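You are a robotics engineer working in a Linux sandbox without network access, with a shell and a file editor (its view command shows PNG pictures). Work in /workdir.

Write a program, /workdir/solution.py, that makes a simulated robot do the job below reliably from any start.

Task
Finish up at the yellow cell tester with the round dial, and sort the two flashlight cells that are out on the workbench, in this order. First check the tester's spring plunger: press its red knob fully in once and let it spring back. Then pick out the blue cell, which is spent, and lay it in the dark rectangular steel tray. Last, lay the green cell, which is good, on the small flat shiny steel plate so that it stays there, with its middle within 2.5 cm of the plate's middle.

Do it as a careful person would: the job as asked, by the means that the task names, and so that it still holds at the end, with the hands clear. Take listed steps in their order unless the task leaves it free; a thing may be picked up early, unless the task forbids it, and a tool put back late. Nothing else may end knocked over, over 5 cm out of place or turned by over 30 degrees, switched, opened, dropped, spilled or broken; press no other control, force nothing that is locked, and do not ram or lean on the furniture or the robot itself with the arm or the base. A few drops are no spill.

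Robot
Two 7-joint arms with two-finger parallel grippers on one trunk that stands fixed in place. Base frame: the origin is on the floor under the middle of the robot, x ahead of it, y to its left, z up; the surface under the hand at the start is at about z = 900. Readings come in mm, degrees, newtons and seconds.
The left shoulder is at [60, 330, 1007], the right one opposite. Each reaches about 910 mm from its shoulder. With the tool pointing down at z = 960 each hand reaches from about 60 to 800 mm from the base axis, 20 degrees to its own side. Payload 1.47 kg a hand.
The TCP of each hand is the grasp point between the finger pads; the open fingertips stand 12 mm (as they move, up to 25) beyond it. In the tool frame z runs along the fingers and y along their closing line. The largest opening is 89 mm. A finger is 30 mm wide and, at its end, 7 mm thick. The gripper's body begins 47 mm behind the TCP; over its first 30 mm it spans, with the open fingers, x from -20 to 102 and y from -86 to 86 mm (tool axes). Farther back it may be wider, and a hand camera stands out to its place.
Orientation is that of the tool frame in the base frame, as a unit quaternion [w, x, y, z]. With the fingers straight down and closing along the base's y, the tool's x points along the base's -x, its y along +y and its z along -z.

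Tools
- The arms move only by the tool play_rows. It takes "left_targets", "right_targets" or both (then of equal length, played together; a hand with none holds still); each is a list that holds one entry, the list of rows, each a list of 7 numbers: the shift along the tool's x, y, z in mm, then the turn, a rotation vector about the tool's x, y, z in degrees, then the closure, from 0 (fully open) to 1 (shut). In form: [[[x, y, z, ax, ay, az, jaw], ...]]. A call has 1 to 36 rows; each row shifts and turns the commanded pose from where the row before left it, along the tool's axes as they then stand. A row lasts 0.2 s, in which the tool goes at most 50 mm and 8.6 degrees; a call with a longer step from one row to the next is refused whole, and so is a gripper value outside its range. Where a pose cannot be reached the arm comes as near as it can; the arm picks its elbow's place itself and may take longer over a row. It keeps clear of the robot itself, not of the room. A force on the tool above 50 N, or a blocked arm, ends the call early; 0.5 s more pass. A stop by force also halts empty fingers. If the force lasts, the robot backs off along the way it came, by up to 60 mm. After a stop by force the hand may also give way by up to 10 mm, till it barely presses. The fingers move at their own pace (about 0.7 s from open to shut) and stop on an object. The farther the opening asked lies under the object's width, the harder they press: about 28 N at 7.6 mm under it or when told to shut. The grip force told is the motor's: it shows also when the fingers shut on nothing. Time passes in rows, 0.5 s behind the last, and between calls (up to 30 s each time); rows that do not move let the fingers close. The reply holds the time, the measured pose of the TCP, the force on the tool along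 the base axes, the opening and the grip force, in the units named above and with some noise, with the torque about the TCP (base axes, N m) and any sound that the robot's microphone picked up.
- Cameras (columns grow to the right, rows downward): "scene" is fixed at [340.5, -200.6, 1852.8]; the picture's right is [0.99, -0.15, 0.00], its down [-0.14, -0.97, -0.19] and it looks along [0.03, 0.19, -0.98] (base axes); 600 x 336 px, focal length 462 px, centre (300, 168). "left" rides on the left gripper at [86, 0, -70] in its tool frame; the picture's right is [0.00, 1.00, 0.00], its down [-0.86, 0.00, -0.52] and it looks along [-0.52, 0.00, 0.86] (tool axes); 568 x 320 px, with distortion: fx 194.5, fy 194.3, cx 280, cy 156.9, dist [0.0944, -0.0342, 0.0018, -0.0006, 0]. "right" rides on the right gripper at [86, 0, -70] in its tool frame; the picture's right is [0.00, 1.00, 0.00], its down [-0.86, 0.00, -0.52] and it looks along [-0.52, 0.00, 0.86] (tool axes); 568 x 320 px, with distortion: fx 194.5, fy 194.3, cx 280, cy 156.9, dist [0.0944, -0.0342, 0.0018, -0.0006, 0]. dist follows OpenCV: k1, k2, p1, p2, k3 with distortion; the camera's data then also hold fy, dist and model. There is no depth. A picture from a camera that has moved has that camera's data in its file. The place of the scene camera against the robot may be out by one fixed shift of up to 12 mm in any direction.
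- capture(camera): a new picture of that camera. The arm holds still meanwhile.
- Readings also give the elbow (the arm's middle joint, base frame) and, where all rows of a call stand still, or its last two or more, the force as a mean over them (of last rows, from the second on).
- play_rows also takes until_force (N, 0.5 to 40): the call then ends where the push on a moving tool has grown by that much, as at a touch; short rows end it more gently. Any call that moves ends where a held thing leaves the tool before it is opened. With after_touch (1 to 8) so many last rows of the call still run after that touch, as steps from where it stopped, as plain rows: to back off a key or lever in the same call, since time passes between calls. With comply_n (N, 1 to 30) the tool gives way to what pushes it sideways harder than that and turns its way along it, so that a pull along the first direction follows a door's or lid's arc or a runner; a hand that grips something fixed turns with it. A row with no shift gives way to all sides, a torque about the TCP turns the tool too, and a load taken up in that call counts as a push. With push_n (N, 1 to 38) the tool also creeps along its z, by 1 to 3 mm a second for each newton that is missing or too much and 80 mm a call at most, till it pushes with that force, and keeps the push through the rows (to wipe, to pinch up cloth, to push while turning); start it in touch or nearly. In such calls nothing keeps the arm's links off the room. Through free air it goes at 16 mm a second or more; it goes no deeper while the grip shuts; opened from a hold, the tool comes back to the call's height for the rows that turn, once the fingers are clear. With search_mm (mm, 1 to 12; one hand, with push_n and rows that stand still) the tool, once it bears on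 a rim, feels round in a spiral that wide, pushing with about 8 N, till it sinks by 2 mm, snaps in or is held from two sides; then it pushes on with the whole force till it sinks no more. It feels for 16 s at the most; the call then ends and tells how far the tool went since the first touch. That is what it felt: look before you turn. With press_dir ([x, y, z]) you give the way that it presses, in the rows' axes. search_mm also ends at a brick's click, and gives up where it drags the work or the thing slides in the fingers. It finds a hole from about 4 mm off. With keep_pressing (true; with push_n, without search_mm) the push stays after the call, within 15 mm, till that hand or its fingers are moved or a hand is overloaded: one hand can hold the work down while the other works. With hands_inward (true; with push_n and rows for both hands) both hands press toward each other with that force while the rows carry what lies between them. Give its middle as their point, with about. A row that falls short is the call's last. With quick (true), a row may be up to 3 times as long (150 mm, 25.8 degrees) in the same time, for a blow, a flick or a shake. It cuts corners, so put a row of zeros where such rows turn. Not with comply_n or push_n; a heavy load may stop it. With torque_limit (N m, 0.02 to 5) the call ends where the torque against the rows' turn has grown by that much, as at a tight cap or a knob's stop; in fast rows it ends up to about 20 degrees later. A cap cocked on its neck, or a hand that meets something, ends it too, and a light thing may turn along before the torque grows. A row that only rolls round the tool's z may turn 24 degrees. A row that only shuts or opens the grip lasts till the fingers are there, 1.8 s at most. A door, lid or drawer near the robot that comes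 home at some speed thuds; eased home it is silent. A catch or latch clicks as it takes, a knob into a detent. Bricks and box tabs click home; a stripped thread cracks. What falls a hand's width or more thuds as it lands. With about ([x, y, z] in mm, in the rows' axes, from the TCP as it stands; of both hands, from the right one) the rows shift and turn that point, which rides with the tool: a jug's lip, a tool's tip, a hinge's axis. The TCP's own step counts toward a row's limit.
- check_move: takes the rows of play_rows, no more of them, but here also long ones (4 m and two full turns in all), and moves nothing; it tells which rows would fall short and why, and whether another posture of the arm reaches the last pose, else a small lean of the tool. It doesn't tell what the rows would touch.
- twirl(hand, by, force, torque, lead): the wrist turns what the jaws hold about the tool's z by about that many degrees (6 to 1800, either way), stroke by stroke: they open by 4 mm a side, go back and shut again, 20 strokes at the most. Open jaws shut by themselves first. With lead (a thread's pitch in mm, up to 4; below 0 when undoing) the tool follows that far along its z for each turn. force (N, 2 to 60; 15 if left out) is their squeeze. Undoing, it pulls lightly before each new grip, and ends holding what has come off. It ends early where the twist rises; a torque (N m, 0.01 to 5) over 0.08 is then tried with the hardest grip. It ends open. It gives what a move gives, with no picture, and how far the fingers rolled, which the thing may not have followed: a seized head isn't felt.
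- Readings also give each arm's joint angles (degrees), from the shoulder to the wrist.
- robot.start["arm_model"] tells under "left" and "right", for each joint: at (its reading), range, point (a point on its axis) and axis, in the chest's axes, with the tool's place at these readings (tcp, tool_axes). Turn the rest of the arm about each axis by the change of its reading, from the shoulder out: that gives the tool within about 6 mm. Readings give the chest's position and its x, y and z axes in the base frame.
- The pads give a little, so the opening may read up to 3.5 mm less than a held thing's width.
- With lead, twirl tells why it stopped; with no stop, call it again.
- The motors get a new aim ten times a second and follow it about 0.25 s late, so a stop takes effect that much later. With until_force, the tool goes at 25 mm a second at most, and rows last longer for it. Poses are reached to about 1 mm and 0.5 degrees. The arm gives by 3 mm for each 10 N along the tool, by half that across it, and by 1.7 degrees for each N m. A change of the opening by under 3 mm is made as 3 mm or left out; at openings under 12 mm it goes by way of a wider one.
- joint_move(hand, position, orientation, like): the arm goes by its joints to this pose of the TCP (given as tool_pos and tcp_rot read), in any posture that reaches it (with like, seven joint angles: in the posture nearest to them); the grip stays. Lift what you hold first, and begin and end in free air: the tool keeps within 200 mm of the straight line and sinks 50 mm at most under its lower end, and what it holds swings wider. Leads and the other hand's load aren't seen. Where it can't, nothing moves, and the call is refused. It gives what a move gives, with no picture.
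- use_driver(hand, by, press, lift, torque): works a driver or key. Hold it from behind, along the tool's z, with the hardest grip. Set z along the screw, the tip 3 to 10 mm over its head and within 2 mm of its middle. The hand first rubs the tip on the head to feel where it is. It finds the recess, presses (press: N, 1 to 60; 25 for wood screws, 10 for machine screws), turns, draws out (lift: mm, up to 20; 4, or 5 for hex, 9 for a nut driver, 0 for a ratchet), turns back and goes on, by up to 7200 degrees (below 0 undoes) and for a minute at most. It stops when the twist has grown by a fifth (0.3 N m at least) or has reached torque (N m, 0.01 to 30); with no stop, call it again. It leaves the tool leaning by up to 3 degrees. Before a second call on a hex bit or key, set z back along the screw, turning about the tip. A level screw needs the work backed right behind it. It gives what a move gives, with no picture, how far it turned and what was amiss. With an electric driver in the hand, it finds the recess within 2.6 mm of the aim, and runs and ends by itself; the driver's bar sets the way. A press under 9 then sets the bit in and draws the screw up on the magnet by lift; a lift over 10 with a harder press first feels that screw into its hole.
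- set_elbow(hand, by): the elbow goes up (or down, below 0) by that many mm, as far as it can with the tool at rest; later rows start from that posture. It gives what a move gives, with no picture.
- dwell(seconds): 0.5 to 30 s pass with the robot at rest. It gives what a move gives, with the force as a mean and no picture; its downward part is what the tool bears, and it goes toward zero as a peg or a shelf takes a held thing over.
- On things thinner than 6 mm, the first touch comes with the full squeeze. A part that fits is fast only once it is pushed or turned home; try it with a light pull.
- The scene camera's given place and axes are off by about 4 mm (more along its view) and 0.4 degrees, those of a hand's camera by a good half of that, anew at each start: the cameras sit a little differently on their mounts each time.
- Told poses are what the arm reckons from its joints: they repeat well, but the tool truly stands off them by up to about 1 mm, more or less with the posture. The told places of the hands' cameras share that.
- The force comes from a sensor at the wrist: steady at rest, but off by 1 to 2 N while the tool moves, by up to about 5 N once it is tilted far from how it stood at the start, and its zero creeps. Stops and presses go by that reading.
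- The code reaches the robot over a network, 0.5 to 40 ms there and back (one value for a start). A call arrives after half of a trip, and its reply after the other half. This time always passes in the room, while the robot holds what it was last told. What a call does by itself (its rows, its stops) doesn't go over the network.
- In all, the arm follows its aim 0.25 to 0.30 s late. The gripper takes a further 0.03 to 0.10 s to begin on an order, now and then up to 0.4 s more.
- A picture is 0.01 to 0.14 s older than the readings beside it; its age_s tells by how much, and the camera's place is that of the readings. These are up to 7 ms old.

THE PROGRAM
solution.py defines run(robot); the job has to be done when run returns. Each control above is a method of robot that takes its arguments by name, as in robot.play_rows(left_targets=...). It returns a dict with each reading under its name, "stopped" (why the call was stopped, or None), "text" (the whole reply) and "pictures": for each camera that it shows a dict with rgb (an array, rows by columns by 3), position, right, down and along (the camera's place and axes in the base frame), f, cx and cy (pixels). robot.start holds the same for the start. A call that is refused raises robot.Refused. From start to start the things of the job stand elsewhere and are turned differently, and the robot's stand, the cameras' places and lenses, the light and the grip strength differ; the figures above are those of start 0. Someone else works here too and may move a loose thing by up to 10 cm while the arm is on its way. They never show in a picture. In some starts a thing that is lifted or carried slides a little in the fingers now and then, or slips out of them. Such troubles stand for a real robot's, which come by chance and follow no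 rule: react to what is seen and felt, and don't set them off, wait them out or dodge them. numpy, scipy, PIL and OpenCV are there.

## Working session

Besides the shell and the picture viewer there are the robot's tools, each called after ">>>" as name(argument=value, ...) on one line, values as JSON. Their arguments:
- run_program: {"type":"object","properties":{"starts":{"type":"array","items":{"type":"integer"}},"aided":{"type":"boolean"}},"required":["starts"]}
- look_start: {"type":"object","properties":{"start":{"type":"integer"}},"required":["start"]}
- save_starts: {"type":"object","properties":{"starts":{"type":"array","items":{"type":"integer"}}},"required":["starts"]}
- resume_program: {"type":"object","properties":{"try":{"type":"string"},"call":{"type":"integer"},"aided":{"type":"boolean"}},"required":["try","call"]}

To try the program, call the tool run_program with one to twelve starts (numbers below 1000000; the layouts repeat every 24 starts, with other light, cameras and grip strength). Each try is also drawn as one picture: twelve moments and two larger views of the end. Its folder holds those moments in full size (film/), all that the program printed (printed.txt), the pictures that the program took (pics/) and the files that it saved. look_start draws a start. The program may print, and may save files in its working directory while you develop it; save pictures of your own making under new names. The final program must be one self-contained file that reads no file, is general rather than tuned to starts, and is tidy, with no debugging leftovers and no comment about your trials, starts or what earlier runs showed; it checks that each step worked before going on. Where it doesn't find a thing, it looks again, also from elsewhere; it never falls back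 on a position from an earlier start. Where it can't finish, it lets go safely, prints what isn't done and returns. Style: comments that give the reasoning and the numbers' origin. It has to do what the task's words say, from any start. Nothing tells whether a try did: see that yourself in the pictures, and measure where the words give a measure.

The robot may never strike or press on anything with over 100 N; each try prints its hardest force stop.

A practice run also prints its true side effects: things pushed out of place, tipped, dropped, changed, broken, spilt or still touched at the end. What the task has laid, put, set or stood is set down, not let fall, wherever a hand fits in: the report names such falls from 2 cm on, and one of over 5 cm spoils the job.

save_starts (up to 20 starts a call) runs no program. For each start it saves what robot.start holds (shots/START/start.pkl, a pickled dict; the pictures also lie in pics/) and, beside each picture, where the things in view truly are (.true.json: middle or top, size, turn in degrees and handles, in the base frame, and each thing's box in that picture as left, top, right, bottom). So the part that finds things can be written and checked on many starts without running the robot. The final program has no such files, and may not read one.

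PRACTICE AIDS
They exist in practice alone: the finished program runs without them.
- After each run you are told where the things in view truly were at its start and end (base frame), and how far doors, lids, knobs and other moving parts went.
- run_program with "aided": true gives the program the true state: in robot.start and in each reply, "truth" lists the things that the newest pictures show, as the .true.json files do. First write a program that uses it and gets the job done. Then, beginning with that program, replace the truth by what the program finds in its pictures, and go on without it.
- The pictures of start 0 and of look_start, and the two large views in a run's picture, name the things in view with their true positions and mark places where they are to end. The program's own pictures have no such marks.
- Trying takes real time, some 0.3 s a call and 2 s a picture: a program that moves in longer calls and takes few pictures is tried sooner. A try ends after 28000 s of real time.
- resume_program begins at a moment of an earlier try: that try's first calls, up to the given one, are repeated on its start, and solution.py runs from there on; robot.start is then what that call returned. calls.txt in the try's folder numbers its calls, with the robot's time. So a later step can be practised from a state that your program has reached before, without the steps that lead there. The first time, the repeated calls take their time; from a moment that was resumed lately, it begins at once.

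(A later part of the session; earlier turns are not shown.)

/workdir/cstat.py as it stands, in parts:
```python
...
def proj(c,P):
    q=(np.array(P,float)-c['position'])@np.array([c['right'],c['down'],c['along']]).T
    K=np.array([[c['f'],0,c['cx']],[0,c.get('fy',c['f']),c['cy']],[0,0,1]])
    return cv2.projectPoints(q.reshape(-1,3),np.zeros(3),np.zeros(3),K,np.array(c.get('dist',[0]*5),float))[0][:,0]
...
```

View /workdir/v/a.png

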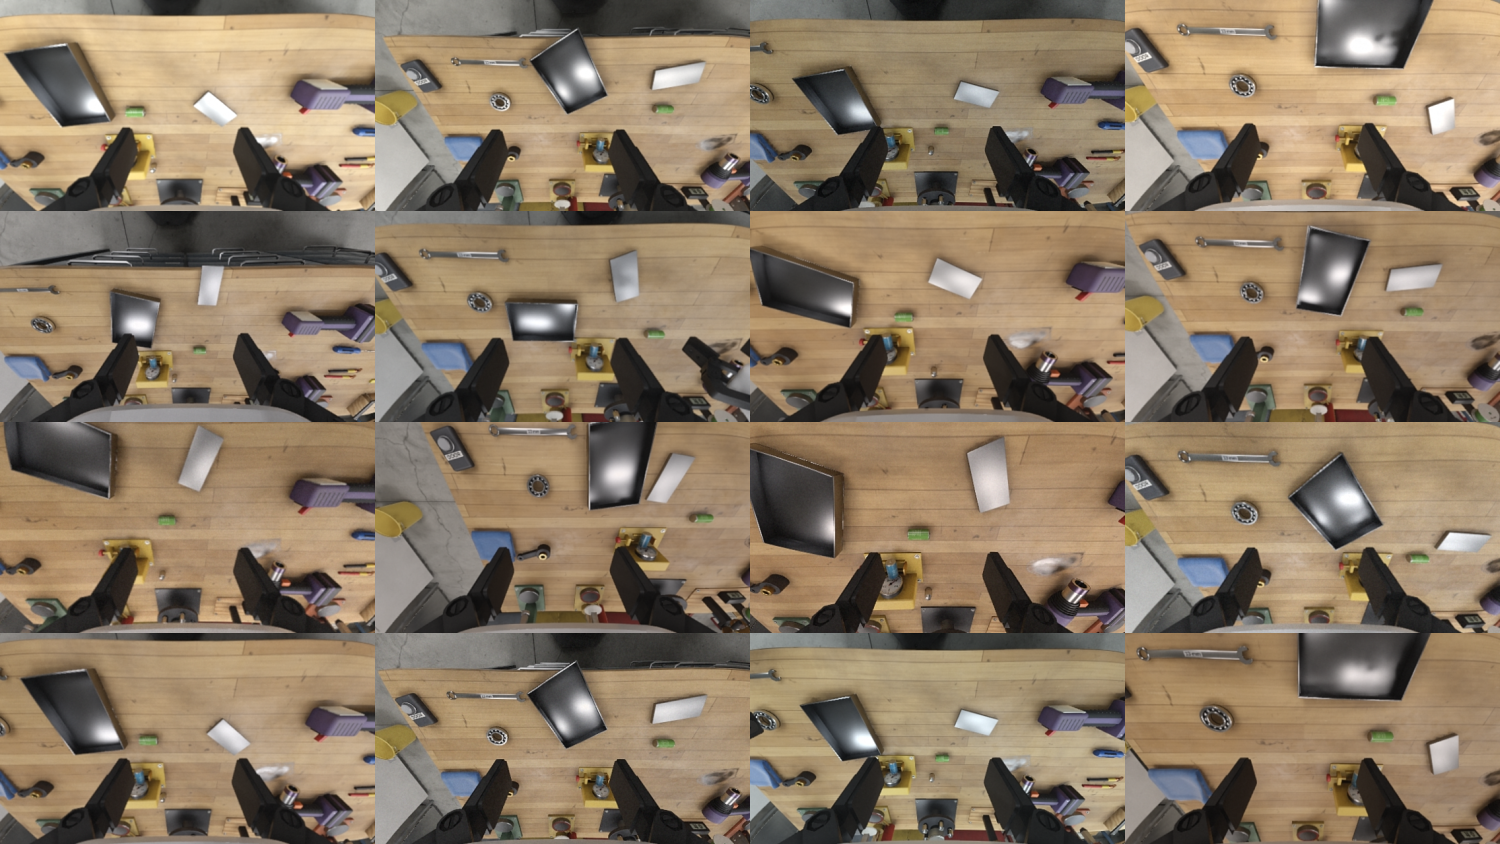

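```bash
cd /workdir; cat > p1_head.py <<'E'
"""Press the cell tester's plunger, lay the blue cell in the tray and the green cell on the plate.

Things are found by fitting their known shapes to the colours in the pictures. Every hand pose
is chosen for its room against a box model of what was seen, every approach stops at a light
touch, and every step is checked by sight or feel before the next one begins.

Lengths are in mm, angles in degrees, forces in N. A thing's pose is [x, y, z, yaw, tilt].
"""
import itertools
from collections import namedtuple
from functools import lru_cache

import cv2
import numpy as np
from scipy.optimize import minimize
from scipy.spatial.transform import Rotation

# --------------------------------------------------------------------------------------------
# The things. Their sizes are measured: by triangulation in hand pictures, and by touch.
# --------------------------------------------------------------------------------------------

TESTER, TRAY, PLATE, BLUE, GREEN = "tester", "tray", "plate", "blue cell", "green cell"
CELLS = (BLUE, GREEN)
THINGS = (TESTER, TRAY, PLATE, BLUE, GREEN)  # supports first: a cell's height follows from them

BENCH = 900.0  # the bench top, from the robot's description
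UP = np.array([0.0, 0.0, 1.0])
CELL_RADIUS, CELL_LENGTH = 12.0, 50.0
LABEL_LENGTH = 47.0  # the coloured sleeve leaves a bare metal rim at each end

# Boxes stand on the bench: (x from, x to, y from, y to, height) in the thing's own frame.
# The tester's origin lies under the plunger's line; y is the way the plunger goes in, and x
# points to the dial.
TESTER_BASE = (-39, 81, -75, 75, 5)
TESTER_HOUSING = (37, 74, -60, 60, 82)
TESTER_CRADLE = (-19, 19, -31, 29, 16)
TESTER_PLUNGER = (-10, 10, -85, -31, 30)
KNOB_FACE, KNOB_THICKNESS, KNOB_RADIUS, KNOB_HEIGHT = -85.0, 10.0, 10.0, 20.0
STROKE = 12.0
TRAY_FLOOR = (-100, 100, -70, 70, 3)
TRAY_RIM = 30
PLATE_SLAB = (-60, 60, -30, 30, 12)
BOXES = {
    TESTER: [TESTER_BASE, TESTER_HOUSING, TESTER_CRADLE, TESTER_PLUNGER,
             (-15, 15, -55, -45, 32),  # the plunger's post
             (-12, 12, 28, 34, 33),  # the anvil that faces it
             (11, 37, -29, 29, 50), (19, 37, -29, 29, 78),  # the dial, which leans back
             (-35, -23, -70, -58, 9), (-35, -23, 58, 70, 9)],  # bolt heads
    TRAY: [TRAY_FLOOR, (-100, 100, -70, -67, TRAY_RIM), (-100, 100, 67, 70, TRAY_RIM),
           (-100, -97, -70, 70, TRAY_RIM), (97, 100, -70, 70, TRAY_RIM)],
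    PLATE: [PLATE_SLAB],
}
# What a cell can lie level on, highest first.
FLOORS = ((TESTER, TESTER_CRADLE), (PLATE, PLATE_SLAB), (TESTER, TESTER_BASE), (TRAY, TRAY_FLOOR))

# --------------------------------------------------------------------------------------------
# The robot, from its description; the finger's steps are measured by touch.
# --------------------------------------------------------------------------------------------

FULL_OPENING = 89.0
FINGER_HALF_WIDTH = 15.0
FINGER_BACK = 13.0  # a finger's thickness behind its thin tip
CAMERA_MOUNT = np.array([86.0, 0.0, -70.0])


def fingertips(opening):
    """How far the tips stand beyond the TCP: 12 mm open and 25 at most, on 55 mm links."""
    return np.sqrt(55.0 ** 2 - (opening / 2 - 9.0) ** 2) - 30.0


def finger_boxes(opening):
    """Both fingers with their links, as (low corner, high corner) in the tool frame."""
    pad, tip = opening / 2, fingertips(opening)
    # Half width, span outward from the pad, span back from the tip.
    steps = ((FINGER_HALF_WIDTH, (0, 6.5), (0, 38)), (9, (0, FINGER_BACK), (6.5, 38)),
             (11, (0, 19), (32, 50)), (13, (-4, 32), (46, 62)), (15, (-14, 42), (56, 80)))
    return [((-half, min(side * (pad + y) for y in out), tip - back[1]),
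             (half, max(side * (pad + y) for y in out), tip - back[0]))
            for side in (-1, 1) for half, out, back in steps]


# --------------------------------------------------------------------------------------------
# Geometry
# --------------------------------------------------------------------------------------------

def heading(yaw, tilt=0.0):
    yaw, tilt = np.radians([yaw, tilt])
    return np.array([np.cos(yaw) * np.cos(tilt), np.sin(yaw) * np.cos(tilt), np.sin(tilt)])


def level_axes(yaw):
    """Rows: the x, y and z axes of a level frame with this yaw."""
    return np.array([heading(yaw), heading(yaw + 90), UP])


def to_base(pose, points):
    """Points of a thing that stands on the bench, from its own frame into the base frame."""
    return np.asarray(points, float) @ level_axes(pose[3]) + [pose[0], pose[1], BENCH]


def to_own(pose, points):
    return (np.asarray(points, float) - [pose[0], pose[1], BENCH]) @ level_axes(pose[3]).T


def corners(box, heights):
    return np.array(list(itertools.product(box[0:2], box[2:4], heights)), float)


def circle(centre, axis, radius):
    across = np.cross(axis, UP if abs(axis[2]) < 0.9 else heading(0))
    across /= np.linalg.norm(across)
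    angles = np.linspace(0, 2 * np.pi, 16, endpoint=False)[:, None]
    return centre + radius * (np.cos(angles) * across + np.sin(angles) * np.cross(axis, across))


def outside_by(box, points):
    """Level distance of points (in the box's frame) from its footprint; negative inside."""
    dx = np.maximum(box[0] - points[..., 0], points[..., 0] - box[1])
    dy = np.maximum(box[2] - points[..., 1], points[..., 1] - box[3])
    return np.hypot(np.maximum(dx, 0), np.maximum(dy, 0)) + np.minimum(np.maximum(dx, dy), 0)


def apart(a, b):
    return float(np.hypot(a[0] - b[0], a[1] - b[1]))


def wrap(angle, period=360.0):
    return (angle + period / 2) % period - period / 2


def tool_matrix(yaw, lean):
    """Columns: the tool's axes. At 0, 0 the fingers point down and close along the base's y,
    with the camera on the robot's side; a lean swings the tips forward, away from the camera."""
    return np.column_stack([-heading(yaw, lean), heading(yaw + 90), heading(yaw, lean - 90)])


def from_quaternion(q):
    return Rotation.from_quat([q[1], q[2], q[3], q[0]]).as_matrix()


E
cat > p2_see.py <<'E'
# --------------------------------------------------------------------------------------------
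# Seeing
# --------------------------------------------------------------------------------------------

# Pictures are thrown onto the plane of the bench, as a map with 1 mm cells that covers all that
# the arms can reach. A shape is thrown onto it from the same eye, like a shadow.
MAP_ORIGIN = np.array([100.0, -700.0])
MAP_SHAPE = (900, 1400)
COLOUR_OF = {TESTER: "yellow", TRAY: "steel", PLATE: "steel", BLUE: "blue", GREEN: "green"}

# A patch is what shows of one colour: the union of convex bodies, less a convex hole.
Patch = namedtuple("Patch", "colour bodies hole")
# match: 1 where the outline has the colour just inside and none just outside; seen: the share of
# the outline that is in view.
Rating = namedtuple("Rating", "match seen")


def colour_evidence(rgb):
    """Per pixel and colour, from -1 (certainly not) to 1 (certainly)."""
    image = cv2.GaussianBlur(rgb.astype(np.float32), (0, 0), 0.6) + 4  # the 4 calms dark grain
    red, blue = np.log(image[..., 0] / image[..., 1]), np.log(image[..., 2] / image[..., 1])
    # The wood serves as the grey card: without a colour cast it lies at (0.165, -0.28).
    wood = (red - blue > 0.28) & (red > 0.05) & (red < 0.35) & (blue > -0.45) & (image[..., 1] > 60)
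    if wood.mean() > 0.05:
        red, blue = red - np.median(red[wood]) + 0.165, blue - np.median(blue[wood]) - 0.28
    # Then steel is at (0, 0), yellow (0.14, -0.58), red (0.73, -0.11), green (-0.24, -0.48) and
    # blue (-0.4, 0.17). Each limit lies about half way to the nearest other colour. Planks and
    # shade change the wood's saturation but not its hue, so yellow is told from it by hue.
    yellowness = -0.86 * red - 0.51 * blue
    evidence = {
        "steel": (0.16 - np.hypot(red, blue)) / 0.08,
        "yellow": np.minimum.reduce([(yellowness - 0.07) / 0.04, red / 0.05, (-blue - 0.25) / 0.1]),
        "red": np.minimum((red - 0.42) / 0.12, (blue + 0.45) / 0.1),
        "green": np.minimum((-red - 0.04) / 0.08, (-blue - 0.18) / 0.1),
        "blue": np.minimum.reduce([(-red - 0.13) / 0.08, (blue + 0.1) / 0.08, (0.45 - blue) / 0.1]),
    }
    return {colour: np.clip(value, -1, 1).astype(np.float32) for colour, value in evidence.items()}


def patches(name, pose, eye):
    """What a thing at this pose shows to an eye."""
    if name in CELLS:
        axis = heading(pose[3], pose[4])
        ends = [pose[:3] + side * LABEL_LENGTH / 2 * axis for side in (-1, 1)]
        rims = [circle(end, axis, CELL_RADIUS) for end in ends]
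        ahead = (eye - pose[:3]) @ axis
        cap = rims[int(ahead > 0)] if abs(ahead) > LABEL_LENGTH / 2 + 1 else None
        return [Patch(COLOUR_OF[name], [np.vstack(rims)], cap)]
    if name == TESTER:
        bodies = [to_base(pose, corners(box, (0, box[4]))) for box in (TESTER_BASE, TESTER_HOUSING)]
        return [Patch("yellow", bodies, None), knob_patch(pose, 0.0)]
    # The outer sides of tray and plate mirror the wood, so only their tops count as steel.
    box, top = (TRAY_FLOOR, TRAY_RIM) if name == TRAY else (PLATE_SLAB, PLATE_SLAB[4])
    return [Patch("steel", [to_base(pose, corners(box, (top,)))], None)]


def knob_patch(tester, pressed):
    rims = [circle(np.array([0, KNOB_FACE + pressed + y, KNOB_HEIGHT]), heading(90), KNOB_RADIUS)
            for y in (0, KNOB_THICKNESS)]
    return Patch("red", [to_base(tester, np.vstack(rims))], None)


class View:
    """One picture, as maps of colour evidence on the plane of the bench."""

    def __init__(self, picture, fingers=()):
        """fingers: convex bodies in the base frame that hide a part of a hand's picture."""
        self.picture = picture
        self.eye = np.asarray(picture["position"], float)
        height, width = picture["rgb"].shape[:2]
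        x, y = np.indices(MAP_SHAPE, np.float32) + MAP_ORIGIN.astype(np.float32)[:, None, None]
        self.u, self.v, ahead = self.pixel(x, y, np.float32(BENCH))
        self.u[~ahead] = -10
        self.free = np.zeros((height, width), np.uint8)
        self.free[2:-2, 2:-2] = 1
        for body in fingers:
            u, v, _ = self.pixel(*body.T, widest=None)
            cv2.fillConvexPoly(self.free, cv2.convexHull(np.int32(np.column_stack([u, v]))), 0)
        if len(fingers):
            self.free[int(0.9 * height):] = 0  # the gripper's body
            self.free = cv2.erode(self.free, np.ones((9, 9), np.uint8))  # 2 mm of mounting error
        self.seen = self.onto_bench(self.free.astype(np.float32))
        self.evidence = colour_evidence(picture["rgb"])
        self.maps = {}

    def pixel(self, x, y, z, widest=1.5):
        """Pixel of points, and whether they are where the lens model holds (56 degrees off axis)."""
        p = self.picture
        offset = [c - np.float32(e) for c, e in zip((x, y, z), self.eye)]
        a, b, depth = (sum(np.float32(k) * o for k, o in zip(p[axis], offset))
                       for axis in ("right", "down", "along"))
        a, b = a / np.maximum(depth, 1), b / np.maximum(depth, 1)
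        r2 = a * a + b * b
        ahead = (depth > 1) & (r2 < (widest or np.inf) ** 2)
        r2 = np.minimum(r2, 2.25)
        k1, k2, p1, p2, k3 = np.float32(p.get("dist", np.zeros(5)))
        gain = 1 + r2 * (k1 + r2 * (k2 + r2 * k3))
        a, b = (a * gain + 2 * p1 * a * b + p2 * (r2 + 2 * a * a),
                b * gain + 2 * p2 * a * b + p1 * (r2 + 2 * b * b))
        return (np.float32(p["f"] * a + p["cx"]), np.float32(p.get("fy", p["f"]) * b + p["cy"]), ahead)

    def onto_bench(self, image):
        return cv2.remap(image, self.u, self.v, cv2.INTER_LINEAR)

    def map(self, colour):
        """Evidence on the bench plane; 0 where nothing can be told."""
        if colour not in self.maps:
            value = self.evidence[colour]
            # The fingers are black: they pass for steel, but never for a colour.
            hidden = 0 if colour == "steel" else np.maximum(value, 0)
            self.maps[colour] = self.onto_bench(np.where(self.free > 0, value, hidden))
        return self.maps[colour]

    def magnification(self, z):
        return (self.eye[2] - BENCH) / np.maximum(self.eye[2] - z, 15.0)

    def shadow(self, points):
        scale = self.magnification(points[:, 2:])
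        return self.eye[:2] + (points[:, :2] - self.eye[:2]) * scale - MAP_ORIGIN

    def along_ray(self, point, z):
        """The point at height z that the eye sees in the same direction."""
        return self.eye + (point - self.eye) * (self.eye[2] - z) / (self.eye[2] - point[2])

    def depth_inside(self, patch, border):
        """A window of the map around a patch, and how deep inside it each cell of the window is."""
        bodies = [self.shadow(body) for body in patch.bodies]
        everything = np.vstack(bodies)
        low = np.clip(everything.min(0) - border, 0, MAP_SHAPE).astype(int)
        high = np.clip(everything.max(0) + border + 1, 0, MAP_SHAPE).astype(int)
        x = np.arange(low[0], high[0], dtype=np.float32)[:, None]
        y = np.arange(low[1], high[1], dtype=np.float32)[None, :]

        def inside(points):
            hull = cv2.convexHull(np.float32(points))[:, 0]
            depth = np.full((x.size, y.size), 1e3, np.float32)
            for start, step in zip(hull, np.roll(hull, -1, 0) - hull):
                step = step / max(np.hypot(*step), 1e-6)
                np.minimum(depth, step[0] * (y - start[1]) - step[1] * (x - start[0]), out=depth)
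            return depth

        depth = np.maximum.reduce([inside(body) for body in bodies])
        if patch.hole is not None:
            depth = np.minimum(depth, -inside(self.shadow(patch.hole)))
        return (slice(low[0], high[0]), slice(low[1], high[1])), depth

    def support(self, shown):
        """The evidence that the patches cover, in mm^2: greatest where they fit."""
        total = 0.0
        for patch in shown:
            window, depth = self.depth_inside(patch, 2)
            total += float((np.clip(depth + 0.5, 0, 1) * self.map(patch.colour)[window]).sum())
        return total

    def rate(self, patch):
        """Compare a band inside the outline with one outside, leaving out the blurred edge."""
        band = 14 if patch.colour in ("steel", "yellow") else 8
        window, depth = self.depth_inside(patch, band)
        seen, coloured = self.seen[window], self.map(patch.colour)[window] > 0
        inner, outer = (depth > 1.5) & (depth < band), (depth < -2) & (depth > -band)
        shares = [(seen * coloured)[b].sum() / max(seen[b].sum(), 1) for b in (inner, outer)]
        return Rating(shares[0] - shares[1], seen[inner].sum() / max(inner.sum(), 1))

    def rate_thing(self, name, pose):
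        ratings = [self.rate(patch) for patch in patches(name, pose, self.eye)]
        return Rating(np.mean([r.match for r in ratings]), min(r.seen for r in ratings))

    def peaks(self, colour, size, z, count):
        """Poses where a level rectangle of this size and colour stands out from its surround."""
        cell = 2 if size[0] < 100 else 4
        small = cv2.resize(self.map(colour), None, fx=1 / cell, fy=1 / cell, interpolation=cv2.INTER_AREA)
        half, border = np.array(size) / 2 * self.magnification(z), 0.4 * size[1]
        n = int((np.hypot(*half) + 1.5 * border) / cell) + 1
        grid = np.dstack(np.mgrid[-n:n + 1, -n:n + 1] * cell)
        yaws, scores = np.arange(0, 180, 30 if cell == 2 else 10), []
        for yaw in yaws:
            out = outside_by((-half[0], half[0], -half[1], half[1]), grid @ level_axes(yaw)[:2, :2].T)
            inner, outer = out < 0, (out >= 0) & (out < border)
            kernel = np.float32(inner / inner.sum() - outer / outer.sum())
            scores.append(cv2.filter2D(small, -1, kernel, borderType=cv2.BORDER_CONSTANT))
        best, turn = np.max(scores, 0), np.argmax(scores, 0)
        for _ in range(count):
            i, j = np.unravel_index(best.argmax(), best.shape)
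            if best[i, j] < 0.4:  # of 2 for a perfect match
                return
            on_bench = np.append((np.array([i, j]) + 0.5) * cell - 0.5 + MAP_ORIGIN, BENCH)
            yield np.array([*self.along_ray(on_bench, z), yaws[turn[i, j]], 0.0])
            cv2.circle(best, (int(j), int(i)), int(half[0] / cell) + 4, 0, -1)

    def guesses(self, name):
        """Rough poses of what might be the thing, anywhere in the view."""
        if name in CELLS:
            yield from self.peaks(COLOUR_OF[name], (CELL_LENGTH, 2 * CELL_RADIUS), BENCH + CELL_RADIUS, 3)
        elif name == TRAY:
            yield from self.peaks("steel", (200, 140), BENCH + TRAY_RIM, 2)
        elif name == PLATE:
            yield from self.peaks("steel", (120, 60), BENCH + PLATE_SLAB[4], 3)
        else:
            # Swing the tester round each red spot until its yellow body is covered best.
            for knob in self.peaks("red", (20, 16), BENCH + KNOB_HEIGHT, 4):
                arm = KNOB_FACE + KNOB_THICKNESS / 2
                poses = [np.array([*(knob[:2] - arm * heading(yaw + 90)[:2]), BENCH, yaw, 0.0])
                         for yaw in range(0, 360, 15)]
                pose = max(poses, key=lambda p: self.support(patches(name, p, self.eye)))
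                if self.support(patches(name, pose, self.eye)) > 0:
                    yield pose


def fit(views, name, pose, free=(0, 1, 3)):
    """Vary the free entries of the pose until the thing's shape fits the views best."""
    free, steps = list(free), np.array([4.0, 4.0, 4.0, 6.0, 10.0])[list(free)]

    def varied(change):
        new = np.array(pose, float)
        new[free] += change * steps
        return new

    def cost(change):
        # The small second term keeps what the views leave open where it was.
        covered = sum(view.support(patches(name, varied(change), view.eye)) for view in views)
        return -covered + 2.0 * np.abs(change).sum()

    change = np.zeros(len(free))
    for size in (1.0, -0.4):  # a second simplex, since the first may collapse early
        simplex = change + size * np.vstack([np.zeros(len(free)), np.eye(len(free))])
        change = minimize(cost, change, method="Nelder-Mead",
                          options={"initial_simplex": simplex, "xatol": 0.03, "fatol": 5.0}).x
    return varied(change)


E
cat > t_see.py <<'E'
import sys,pickle,json,time
exec(open('p1_head.py').read()+open('p2_see.py').read())
def fingers(st,cam):
    R=from_quaternion(st[cam+'_tcp_rot']);p=np.array(st[cam+'_tool_pos'])
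    return [np.array(list(itertools.product(*zip(lo,hi))))@R.T+p for lo,hi in finger_boxes(st[cam+'_gripper_width'])]
def truths(things):
    T={t['name']:t for t in things}; o={}
    if 'cell tester plunger' in T:
        t=T['cell tester plunger']; h=t['handles'][0]; o[TESTER]=np.array([h[0],h[1]+85-t['now'],900,0,0])
    for n,k,dy in [(TRAY,'steel parts dish',90),(PLATE,'steel plate',0),(BLUE,'loose blue cell',0),(GREEN,'loose green cell',0)]:
        if k in T: o[n]=np.array([*T[k]['centre'],T[k]['yaw']+dy,T[k]['tilt']])
    return o
if __name__=='__main__':
  np.set_printoptions(precision=1,suppress=True,linewidth=200)
  res=[]
  for s in range(int(sys.argv[1]),int(sys.argv[2])):
    st=pickle.load(open(f'shots/{s}/start.pkl','rb'))
    T=truths(sum([json.load(open(f'shots/{s}/pics/000_{c}.true.json'))['things'] for c in ['scene','left','right']],[]))
    for cam in ['scene','left','right']:
        t0=time.time()
        v=View(st['pictures'][cam],fingers(st,cam) if cam!='scene' else ())
        for n in THINGS:
            for g in v.guesses(n):
                if n==BLUE: g[:3]=v.along_ray(g[:3],928)
                p=fit([v],n,g); r=v.rate_thing(n,p)
                e=p-T[n]; e[3]=wrap(e[3],360 if n==TESTER else 180)
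                res.append((s,cam,n,e[0],e[1],e[3],r.match,r.seen))
            r=v.rate_thing(n,T[n]); res.append((s,cam,n+'T',0,0,0,r.match,r.seen))
    print(s,round(time.time()-t0,1),end='; ',flush=True)
  pickle.dump(res,open(f'res{sys.argv[1]}.pkl','wb'))
E
export OMP_NUM_THREADS=1; (python3 t_see.py 0 20 & python3 t_see.py 20 40; wait)
cat > t_res.py <<'E'
import pickle,numpy as np
np.set_printoptions(precision=2,suppress=True,linewidth=200)
res=pickle.load(open('res0.pkl','rb'))+pickle.load(open('res20.pkl','rb'))
for n in ["tester","tray","plate","blue cell","green cell"]:
  for sc in (True,False):
    R=[r for r in res if r[2]==n and (r[1]=='scene')==sc]
    ok=[r for r in R if np.hypot(r[3],r[4])<35]; bad=[r for r in R if np.hypot(r[3],r[4])>=35]
    g=np.array([r[3:] for r in ok if r[7]>0.75 and r[6]>0.5])
    print(n,'scene' if sc else 'hand',len(ok),len(g),'mean',g[:,:3].mean(0),'sd',g[:,:3].std(0),'max',abs(g[:,:3]).max(0),'match',np.percentile(g[:,3],[0,10,50]))
    print('    false:',[(r[0],r[1][0],round(r[3]),round(r[4]),round(float(r[6]),2),round(float(r[7]),2)) for r in sorted(bad,key=lambda r:-r[6]) if r[7]>0.6][:4])
E
python3 t_res.py
```

```text
0 1.3; 20 1.5; 1 1.2; 21 1.4; 22 1.2; 2 1.5; 3 1.4; 23 1.6; 24 1.3; 4 1.4; 25 1.2; 5 1.3; 26 1.8; 6 1.5; 27 1.5; 7 1.3; 28 1.7; 8 1.4; 9 1.3; 29 1.3; 10 1.6; 30 1.6; 11 1.5; 31 1.6; 12 1.4; 32 1.5; 13 1.6; 33 1.4; 14 1.4; 34 1.5; 15 1.4; 35 1.3; 16 1.6; 36 1.4; 17 1.4; 37 1.6; 18 1.5; 38 1.3; 19 1.4; 39 1.5; tester scene 40 40 mean [ 0.    0.39 -0.07] sd [7.7  5.61 0.42] max [14.91 11.06  1.27] match [0.81 0.85 0.9 ]
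    false: []
tester hand 112 8 mean [ 1.55  0.55 -0.52] sd [2.93 1.6  0.43] max [5.56 3.59 1.04] match [0.73 0.76 0.84]
    false: []
tray scene 36 36 mean [-0.41 -0.3  -0.14] sd [7.7  5.81 0.61] max [15.49 10.39  2.15] match [0.57 0.66 0.92]
    false: [(30, 's', 544, 283, 0.93, 1.0), (14, 's', 406, 327, 0.93, 0.69), (6, 's', 549, 272, 0.92, 1.0), (17, 's', 533, 235, 0.91, 0.79)]
tray hand 83 64 mean [-2.04  0.44 -0.25] sd [4.29 2.47 0.45] max [30.64  7.23  2.11] match [0.5  0.75 0.95]
    false: [(4, 'l', 448, 260, 0.76, 0.64), (28, 'l', 448, 253, 0.68, 0.68), (37, 'l', 534, 278, 0.67, 1.0), (34, 'r', 379, -564, 0.66, 0.97)]
plate scene 34 33 mean [-0.8   0.04  0.19] sd [7.58 5.46 0.65] max [15.02  9.56  2.66] match [0.6  0.72 1.  ]
    false: [(37, 's', 582, -64, 0.94, 0.61), (33, 's', 626, -201, 0.85, 1.0), (7, 's', 621, 439, 0.82, 1.0), (0, 's', 583, -344, 0.78, 0.68)]
plate hand 77 72 mean [-1.24 -1.28  0.13] sd [2.64 3.14 0.45] max [ 9.09 11.97  1.19] match [0.69 0.95 1.  ]
    false: [(9, 'r', -30, -598, 0.92, 0.6), (7, 'r', 512, -99, 0.91, 0.69), (7, 'r', -45, -732, 0.86, 0.63), (2, 'r', -190, -786, 0.85, 0.65)]
blue cell scene 40 40 mean [0.19 0.39 0.31] sd [7.77 5.71 1.08] max [15.57 11.14  2.67] match [0.74 0.81 0.92]
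    false: [(15, 's', -15, -472, 0.92, 0.66), (15, 's', -15, -472, 0.92, 0.67), (22, 's', 0, -466, 0.75, 0.86), (22, 's', 0, -466, 0.74, 0.86)]
blue cell hand 64 35 mean [0.93 0.4  1.02] sd [3.07 1.82 1.95] max [6.27 4.18 6.98] match [0.84 0.93 0.99]
    false: [(5, 'l', 55, -441, 0.73, 0.62), (5, 'l', 55, -441, 0.72, 0.62), (7, 'l', 43, -428, 0.71, 0.66), (7, 'l', 42, -428, 0.71, 0.66)]
green cell scene 40 40 mean [-0.18  0.63 -0.47] sd [7.81 5.68 2.23] max [14.69 10.71 12.07] match [0.77 0.99 1.  ]
    false: [(21, 's', 491, 462, 0.98, 1.0), (3, 's', 500, 490, 0.89, 1.0), (3, 's', 500, 490, 0.89, 1.0), (5, 's', 540, -621, 0.74, 1.0)]
green cell hand 79 75 mean [-0.16 -0.57 -0.33] sd [2.47 2.67 1.19] max [5.41 8.97 4.69] match [0.85 0.98 1.  ]
    false: [(6, 'r', 441, -566, 0.43, 1.0), (30, 'r', 440, -559, 0.41, 1.0), (8, 'l', 309, -597, 0.36, 0.67), (27, 'l', 363, -569, 0.34, 1.0)]
```

```bash
cd /workdir; python3 - <<'E'
s=open('p2_see.py').read()
a=s.index('def colour_evidence'); b=s.index('def patches')
s=s[:a]+'''def colour_evidence(rgb):
    """Per pixel and colour, from -1 (certainly not) over 0 (unknown) to 1 (certainly)."""
    image = cv2.GaussianBlur(rgb.astype(np.float32), (0, 0), 0.6) + 4  # the 4 calms dark grain
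    light = image[..., 1]
    red, blue = np.log(image[..., 0] / light), np.log(image[..., 2] / light)
    # The wood serves as the grey card: without a colour cast it lies at (0.165, -0.28).
    wood = (red - blue > 0.28) & (red > 0.05) & (red < 0.35) & (blue > -0.45) & (light > 60)
    if wood.mean() > 0.05:
        red, blue = red - np.median(red[wood]) + 0.165, blue - np.median(blue[wood]) - 0.28
    light = light / np.median(light[wood] if wood.any() else light)
    # Then steel is at (0, 0), yellow (0.14, -0.58), red (0.73, -0.11), green (-0.24, -0.48) and
    # the cell's blue (-0.4, 0.17). Each limit lies about half way to the nearest other colour.
    # Planks and shade change the wood's saturation but not its hue, so yellow is told by hue;
    # so is the cell's blue from the purer blue of rags and handles.
    steel = (0.16 - np.hypot(red, blue)) / 0.08
    limits = {
        "steel": [steel],
        "bright steel": [steel, (light - 0.5) / 0.15],
        "yellow": [(-0.86 * red - 0.51 * blue - 0.07) / 0.04, red / 0.05, (-blue - 0.25) / 0.1],
        "red": [(red - 0.42) / 0.12, (blue + 0.45) / 0.1],
        "green": [(-red - 0.04) / 0.08, (-blue - 0.18) / 0.1],
        "blue": [(-red - 0.13) / 0.08, (blue + 0.1) / 0.08, (0.03 - 0.7 * red - blue) / 0.06],
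    }
    evidence = {c: np.float32(np.clip(np.minimum.reduce(v), -1, 1)) for c, v in limits.items()}
    # A cell hides what it lies on, which says nothing against tray or plate.
    cells = cv2.dilate(np.maximum(evidence["green"], evidence["blue"]), np.ones((3, 3))) > 0
    for colour in STEELS:
        evidence[colour][cells] = 0
    return evidence


'''+s[b:]
s=s.replace('''COLOUR_OF = {TESTER: "yellow", TRAY: "steel", PLATE: "steel", BLUE: "blue", GREEN: "green"}''','''COLOUR_OF = {TESTER: "yellow", TRAY: "steel", PLATE: "bright steel", BLUE: "blue", GREEN: "green"}
STEELS = ("steel", "bright steel")''')
s=s.replace('return [Patch("steel", [to_base','return [Patch(COLOUR_OF[name], [to_base')
s=s.replace('''        self.seen = self.onto_bench(self.free.astype(np.float32))
''','')
s=s.replace('''    def onto_bench(self, image):
        return cv2.remap(image, self.u, self.v, cv2.INTER_LINEAR)

''','')
s=s.replace('''            hidden = 0 if colour == "steel" else np.maximum(value, 0)
            self.maps[colour] = self.onto_bench(np.where(self.free > 0, value, hidden))''','''            hidden = 0 if colour in STEELS else np.maximum(value, 0)
            value = np.where(self.free > 0, value, hidden)
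            self.maps[colour] = cv2.remap(value, self.u, self.v, cv2.INTER_LINEAR)''')
s=s.replace('''        band = 14 if patch.colour in ("steel", "yellow") else 8
''','''        band = 14 if patch.colour in (*STEELS, "yellow") else 8
''')
s=s.replace('''        seen, coloured = self.seen[window], self.map(patch.colour)[window] > 0
''','''        evidence = self.map(patch.colour)[window]
        seen, coloured = evidence != 0, evidence > 0
''')
s=s.replace("shares = [(seen * coloured)[b].sum()","shares = [coloured[b].sum()")
s=s.replace('self.peaks("steel", (200','self.peaks(COLOUR_OF[name], (200').replace('self.peaks("steel", (120','self.peaks(COLOUR_OF[name], (120')
open('p2_see.py','w').write(s)
E
cat > p3_world.py <<'E'
class World:
    """Where the things were last seen, and how much room they leave."""

    def __init__(self):
        self.poses = {}
        self.errors = {}

    def __contains__(self, name):
        return name in self.poses

    def __getitem__(self, name):
        if name not in self.poses:
            raise Trouble(f"the {name} is no longer where it was seen")
        return self.poses[name]

    def put(self, name, pose, error):
        self.poses[name], self.errors[name] = np.array(pose, float), error

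    def forget(self, name):
        self.poses.pop(name, None)

    def floor_under(self, point):
        for name, box in FLOORS:
            if name in self and outside_by(box, to_own(self[name], point)) < 0:
                return BENCH + box[4]
        return BENCH

    def fit_lying(self, view, name, guess):
        """Fit a cell that lies level. One view gives only a ray: take the first floor it meets."""
        pose = fit([view], name, [*guess[:4], 0.0])
        for floor in [BENCH + box[4] for _, box in FLOORS] + [BENCH]:
            centre = view.along_ray(pose[:3], floor + CELL_RADIUS)
            if self.floor_under(centre) >= floor:
                break
        if abs(centre[2] - pose[2]) > 0.5:
            pose = fit([view], name, [*centre, pose[3], 0.0])
        return pose

    def fit_thing(self, view, name, guess):
        """The best pose near the guess, with its rating."""
        pose = self.fit_lying(view, name, guess) if name in CELLS else fit([view], name, guess)
        rating = view.rate_thing(name, pose)
        if name in CELLS and view.close and 0.3 < rating.match < 0.8 and rating.seen > WELL_SEEN:
            # A cell that has dropped may lean on an edge or stand on its end.
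            for tilt in (-25, 25, 90):
                z = max(pose[2], self.floor_under(pose[:3]) + half_height(tilt))
                other = fit([view], name, [*view.along_ray(pose[:3], z), pose[3], tilt], range(5))
                other_rating = view.rate_thing(name, other)
                height = other[2] - half_height(other[4]) - BENCH
                if other_rating.match > rating.match + 0.1 and -8 < height < 35:
                    pose, rating = other, other_rating
        return pose, rating

    def observe(self, view, names):
        """Bring the things up to date from a view; returns those that it shows."""
        return {name for name in names if self.observe_one(view, name)}

    def observe_one(self, view, name):
        known, absent = self.poses.get(name), False
        if known is not None:
            before = view.rate_thing(name, known)
            if before.seen > PARTLY_SEEN:
                pose, rating = self.fit_thing(view, name, known)
                error = view.error(pose, rating.seen)
                near = apart(pose, known) < self.errors[name] + view.error(pose, 1.0) + 2
                if near and rating.match > FAIR_MATCH and rating.seen > PARTLY_SEEN:
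                    if error < self.errors[name] + 1:
                        self.put(name, pose, error)
                    return True
                absent = before.match < FAIR_MATCH
            if name == TESTER and self.errors[name] < 10:
                return False  # it is bolted down, so a close sight of it stays true
        found = [self.fit_thing(view, name, guess) for guess in view.guesses(name) if in_reach(guess)]
        found = [(pose, r) for pose, r in found if r.match > GOOD_MATCH and r.seen > WELL_SEEN]
        if known is not None and not absent:
            # It may well still be there, out of view: do not take something far off for it.
            found = [(pose, r) for pose, r in found if apart(pose, known) < 150]
        if found:
            pose, rating = max(found, key=lambda f: f[1].match + 0.3 * f[1].seen)
            self.put(name, pose, view.error(pose, rating.seen))
        elif absent:
            self.forget(name)
        return bool(found)

    def obstacles(self, without=()):
        """(pose, box) of everything known, but for the given things and boxes."""
        for name, pose in self.poses.items():
            if name in without:
                continue
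            if name in CELLS:
                half = half_height(90 - abs(pose[4]))
                top = pose[2] + half_height(pose[4]) - BENCH
                yield pose, (-half, half, -CELL_RADIUS, CELL_RADIUS, top)
            else:
                yield from ((pose, box) for box in BOXES[name] if box not in without)

    def room(self, points, without=(), headroom=1.5):
        """Least level distance from the points to a box that they do not clear by the headroom."""
        least = 100.0
        for pose, box in self.obstacles(without):
            low = points[points[:, 2] < BENCH + box[4] + headroom]
            if len(low):
                least = min(least, outside_by(box, to_own(pose, low)).min())
        return float(least)


E
cat > p4_hand.py <<'E'
# --------------------------------------------------------------------------------------------
# Moving
# --------------------------------------------------------------------------------------------

class Trouble(Exception):
    """An attempt has failed in a way that another attempt may mend."""


class Stance(namedtuple("Stance", "position yaw lean")):
    """A pose of a hand's TCP (see tool_matrix)."""

    @property
    def axes(self):
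        return tool_matrix(self.yaw, self.lean)

    def place(self, points):
        """Points from the tool frame into the base frame."""
        return np.asarray(points) @ self.axes.T + self.position

    def shifted(self, by):
        return self._replace(position=self.position + by)

    def drawn_back(self, by):
        return self.shifted(-by * self.axes[:, 2])

    def at_height(self, z):
        return self.shifted((z - self.position[2]) * UP)

    def clear_of_bench(self):
        """Drawn back till all of the hand is above the tester, the tallest thing at hand."""
        return self.drawn_back(max(0.0, TRAVEL_HEIGHT - self.position[2]) / -self.axes[2, 2])


def stance_with_tips_at(tips, yaw, lean, opening):
    return Stance(np.asarray(tips, float), yaw, lean).drawn_back(fingertips(opening))


def corner_dip(lean):
    """How far a leaning finger's corner hangs below the middle of its tip."""
    return FINGER_HALF_WIDTH * abs(np.sin(np.radians(lean)))


@lru_cache(maxsize=None)
def gripper_points(opening):
    """Points all through fingers, body and camera, in the tool frame."""
    half = opening / 2 + 42
    # Body and camera begin 47 mm behind the TCP; they are given 5 mm to spare.
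    bulk = [((-25, -half, -77), (25, half, -42)), ((25, -30, -77), (105, 30, -42))]
    boxes = [(low, high, 5 if high[2] > 0 else 12) for low, high in finger_boxes(opening) + bulk]
    return np.vstack([list(itertools.product(*(np.linspace(a, b, int(np.ceil((b - a) / gap)) + 1)
                                               for a, b in zip(low, high))))
                      for low, high, gap in boxes])


class Hand:
    """One arm with its gripper and camera."""

    def __init__(self, robot, side):
        self.robot, self.side = robot, side
        self.sign = 1 if side == "left" else -1
        self.shoulder = SHOULDER * [1, self.sign, 1]
        self.rest = Stance(np.array([330.0, 360.0 * self.sign, 1180.0]), 25.0 * self.sign, 0.0)
        self.load = None
        self.read(robot.start)
        self.closure = float(np.clip(1 - self.opening / FULL_OPENING, 0, 1))

    def read(self, reply):
        self.axes = from_quaternion(reply[f"{self.side}_tcp_rot"])
        yaw = np.degrees(np.arctan2(-self.axes[0, 1], self.axes[1, 1]))
        lean = np.degrees(np.arctan2(-self.axes[2, 0], -self.axes[2, 2]))
        self.stance = Stance(np.array(reply[f"{self.side}_tool_pos"], float), yaw, lean)
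        self.opening = reply[f"{self.side}_gripper_width"]
        self.force = np.array(reply[f"{self.side}_force"], float)
        self.last_joint = reply[f"{self.side}_joint angles"][6]

    def bearing(self, point):
        return np.degrees(np.arctan2(point[1] - self.shoulder[1], point[0] - self.shoulder[0]))

    def wrist_turn(self, stance):
        """The last joint's angle plus 180, with the elbow up: by the arm's model the joint is at
        its stop where the tool faces straight away from the shoulder."""
        return self.sign * (stance.yaw - self.bearing(stance.position)) % 360

    def stretch(self, stance):
        """Distance from shoulder to wrist, which is 247 mm behind the TCP and 76 mm inward."""
        along = stance.axes[:, 2]
        flange = stance.position - 247 * along - self.shoulder
        outward = flange - (flange @ along) * along
        return np.linalg.norm(flange - 76 * outward / np.linalg.norm(outward))

    def reaches(self, stance):
        """The stretch ends at 649 mm, and the last joint 5 degrees short of a wrist turn of 0."""
        return 8 < self.wrist_turn(stance) < 352 and 170 < self.stretch(stance) < 628

    def strain(self, stance):
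        """A cost, on the scale of mm of room, for coming near those limits."""
        turn = self.wrist_turn(stance)
        return 0.1 * max(0, 20 - min(turn, 360 - turn)) + 0.05 * max(0, self.stretch(stance) - 590)

    def yaw_change(self, goal):
        """The turn to the goal's yaw, the way round that the last joint allows."""
        felt = self.last_joint + 180
        now = felt + wrap(self.wrist_turn(self.stance) - felt)
        then = self.wrist_turn(goal)
        if abs(wrap(then - now)) < 20 and min(then, 360 - then) < 8:
            then = now + wrap(then - now)
        bearing_change = self.bearing(goal.position) - self.bearing(self.stance.position)
        return self.sign * (then - now) + bearing_change

    def path(self, goal, step):
        """Stances along the straight way to the goal, one for each row."""
        start = self.stance
        shift, turn, tip = goal.position - start.position, self.yaw_change(goal), goal.lean - start.lean
        rows = int(max(np.linalg.norm(shift) / step, np.hypot(turn, tip) / 7.5)) + 1
        return [Stance(start.position + k * shift, start.yaw + k * turn, start.lean + k * tip)
                for k in np.arange(1, rows + 1) / rows]

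    def play(self, steps, **options):
        """Play rows of shift and turn, then let the arm settle. Returns why it stopped, or None."""
        rows = [[*map(float, step), self.closure] for step in [*steps, np.zeros(6)]]
        for first in range(0, len(rows), 36):
            try:
                reply = self.robot.play_rows(**{f"{self.side}_targets": [rows[first:first + 36]]}, **options)
            except self.robot.Refused as refusal:
                raise Trouble(f"a move was refused: {refusal}") from refusal
            self.read(reply)
            if self.load and self.opening < self.load.width - 8:
                name, self.load = self.load.name, None
                raise Trouble(f"the {name} slipped out of the fingers")
            if reply["stopped"]:
                return reply["stopped"]
        return None

    def follow(self, goal, step, **options):
        position, axes, steps = self.stance.position, self.axes, []
        for stance in self.path(goal, step):
            turn = Rotation.from_matrix(axes.T @ stance.axes).as_rotvec(degrees=True)
            steps.append([*((stance.position - position) @ axes), *turn])
            position, axes = stance.position, stance.axes
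        return self.play(steps, **options)

    def is_at(self, goal, within):
        return (np.linalg.norm(self.stance.position - goal.position) < within
                and np.hypot(wrap(self.stance.yaw - goal.yaw), self.stance.lean - goal.lean) < within)

    def move(self, goal, step=40.0):
        """Go straight through free air. A second go takes up what the first fell short."""
        for _ in range(2):
            stopped = self.follow(goal, step)
            if self.is_at(goal, 3.0):
                return
            if stopped:
                break
        raise Trouble(f"the {self.side} hand did not get where it was sent")

    def feel_to(self, goal, force=4.0):
        """Go slowly to the goal or to a touch; True at a touch. The force reads up to 2 N off
        while the tool moves, so 4 N is the lightest touch that can be trusted."""
        return bool(self.follow(goal, 3.0, until_force=force))

    def push(self, by, step=3.0):
        """Shift the commanded pose, which under load is ahead of the measured one."""
        rows = int(np.linalg.norm(by) / step - 1e-6) + 1
        return self.play([[*(by @ self.axes / rows), 0, 0, 0]] * rows + [np.zeros(6)])

    def set_opening(self, opening):
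        self.closure = float(np.clip(1 - opening / FULL_OPENING, 0, 1))

    def grip(self, opening):
        """Move the fingers alone. They take up to 0.5 s to begin and 0.7 s for their way."""
        self.set_opening(opening)
        self.play([np.zeros(6)] * 3)

    def rise(self):
        if self.stance.position[2] < TRAVEL_HEIGHT - 5:
            self.move(self.stance.clear_of_bench(), 20.0)

    def travel(self, goal, opening=None):
        """Up, over everything, and down to the goal."""
        self.rise()
        if opening is not None:
            self.set_opening(opening)
        above = goal.clear_of_bench()
        if not self.is_at(above, 3.0) or opening is not None:
            self.move(above, 20.0 if self.load else 45.0)
        if not self.is_at(goal, 3.0):
            self.move(goal, 20.0)

    def viewpoint(self, point, height):
        """The stance from which the camera, at this height, has the point in the middle of the
        field that the fingers leave free: 20 degrees ahead of the tool's axis."""
        yaw = self.bearing(point) + 25 * self.sign
        for lean in (0, 10, 20, 30):
            eye = np.array([point[0], point[1], BENCH + height])
            eye -= height * np.tan(np.radians(20 + lean)) * heading(yaw)
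            stance = Stance(eye - tool_matrix(yaw, lean) @ CAMERA_MOUNT, yaw, lean)
            if self.stretch(stance) < 600:
                break
        return stance

    def view(self):
        picture = self.robot.capture(camera=self.side)["pictures"][self.side]
        return self.view_of(picture)

    def view_of(self, picture):
        return View(picture, [self.stance.place(list(itertools.product(*zip(low, high))))
                              for low, high in finger_boxes(self.opening)])


class Load(namedtuple("Load", "name centre axis width")):
    """A held cell: its middle and axis in the tool frame, and the opening that it leaves."""

    @classmethod
    def of(cls, name, pose, stance, width):
        return cls(name, (pose[:3] - stance.position) @ stance.axes,
                   heading(pose[3], pose[4]) @ stance.axes, width)

    def pose(self, stance):
        x, y, z = stance.axes @ self.axis
        angles = np.degrees([np.arctan2(y, x), np.arctan2(z, np.hypot(x, y))])
        return np.array([*stance.place(self.centre), *angles])

    def points(self, opening):
        """Points of the cell and of the gripper at this opening, in the tool frame."""
        rings = [circle(self.centre + k * CELL_LENGTH * self.axis, self.axis, CELL_RADIUS)
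                 for k in np.linspace(-0.5, 0.5, 7)]
        return np.vstack([*rings, gripper_points(round(opening))])


E
cat > p5_plan.py <<'E'
# --------------------------------------------------------------------------------------------
# Planning
# --------------------------------------------------------------------------------------------

LEANS = (0, 10, 20)  # a lean lengthens the reach; at 20 the camera is nearly down at the TCP's height
HOVER = 45.0  # this far short of a stance, the fingertips are above all but the tester's dial
KNOB_GAP = 6.0  # between finger and knob on the way down: three times the camera's error
RELEASE = 14.0  # the fingers open by this much to let go
TURN_COST = 0.012  # of a degree of wrist turn, in mm of room

Grasp = namedtuple("Grasp", "stance opening width room")


def plan_press(world, hand):
    """Where the shut fingers stand before they push the knob with a finger's back: (stance, room).
    Pushing sideways from above needs the least room in front of the knob."""
    tester, options = world[TESTER], []
    inward = heading(tester[3] + 90)
    # The lowest corner passes over the base's bolts (9 mm), or over the plate if that lies there.
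    for flip, lean, lowest, aside in itertools.product((0, 180), LEANS, (11, 14.5), (0, -6, 6)):
        yaw, height = tester[3] + flip, lowest + corner_dip(lean)
        tips = to_base(tester, [aside, KNOB_FACE - FINGER_BACK - KNOB_GAP, height])
        tips += (KNOB_HEIGHT + 4 - height) * np.tan(np.radians(lean)) * heading(yaw)
        stance = stance_with_tips_at(tips, yaw, lean, 0)
        if hand.reaches(stance) and hand.reaches(stance.clear_of_bench()):
            points = stance.place(gripper_points(0))
            room = min(world.room(points + travel * inward, [TESTER_PLUNGER])
                       for travel in (0, KNOB_GAP + STROKE))
            cost = hand.strain(stance) + TURN_COST * abs(hand.yaw_change(stance))
            cost += 0.1 * abs(aside) + 0.1 * height
            options.append((min(room, 7) - cost, stance, room))
    if not options:
        raise Trouble(f"the {hand.side} hand cannot reach the knob")
    return max(options, key=lambda option: option[0])[1:]


def plan_tray_shift(world, hand):
    """The shortest slide of the tray that frees the knob and brings it no nearer to anything.
    Up to 40 mm keeps it well inside the 5 cm that a thing may be out of place."""
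    tray = world[TRAY]
    sides = np.linspace(-1, 1, 41)
    outline = np.array([(100 * x, 70 * y, 0) for x in sides for y in sides if max(abs(x), abs(y)) == 1])
    outline = to_base(tray, outline)
    leeway = min(world.room(outline, [TRAY]), 5) - 1
    trial = World()
    trial.poses = dict(world.poses)
    for distance, turn in itertools.product(range(10, 41, 5), (0, -30, 30, -60, 60, -90, 90)):
        shift = distance * heading(world[TESTER][3] - 90 + turn)
        trial.poses[TRAY] = tray + [*shift, 0, 0]
        if world.room(outline + shift, [TRAY]) > leeway and plan_press(trial, hand)[1] > 5:
            return shift
    raise Trouble("the tray is in the way of the knob and has no room to be slid")


def plan_tray_pinch(world, hand, shift, opening):
    """A stance with the fingers astride a wall of the tray, their tips 14 mm below its rim."""
    tray, options = world[TRAY], []
    walls = [((along, side * 68.5), 0) for side in (-1, 1) for along in (0, -50, 50)]
    walls += [((side * 98.5, along), 90) for side in (-1, 1) for along in (0, -25, 25)]
    for ((x, y), wall), flip, lean in itertools.product(walls, (0, 180), LEANS):
        tips = to_base(tray, [x, y, TRAY_RIM - 14])
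        stance = stance_with_tips_at(tips, tray[3] + wall + flip, lean, opening)
        ends = (stance, stance.shifted(shift))
        if all(hand.reaches(end) and hand.reaches(end.clear_of_bench()) for end in ends):
            room = min(world.room(end.place(gripper_points(opening)), [TRAY]) for end in ends)
            cost = hand.strain(stance) + TURN_COST * abs(hand.yaw_change(stance)) + 0.05 * lean
            if room > 4:
                options.append((min(room, 15) - cost - 0.02 * min(abs(x), abs(y)), stance))
    if not options:
        raise Trouble("no wall of the tray can be pinched")
    return max(options, key=lambda option: option[0])[1]


def plan_grasp(world, hand, name, destination):
    """The grasp of a cell that leaves the most room, for a hand that can take it on from there.

    A grip on the flat ends is best: it holds the whole end face, and on letting go the fingers
    move along the cell's axis, so they cannot set it rolling. A grip on the sides is the other way.
    """
    cell, options = world[name], []
    # (turn of the tool against the cell, width gripped, openings, shifts forward, shifts sideways)
    grips = [(turn, 2 * CELL_RADIUS, (38, 46), (0, -7, 7, -14, 14, -19, 19), (0, -1.5, 1.5, -3.5, 3.5))
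             for turn in (0, 180)]
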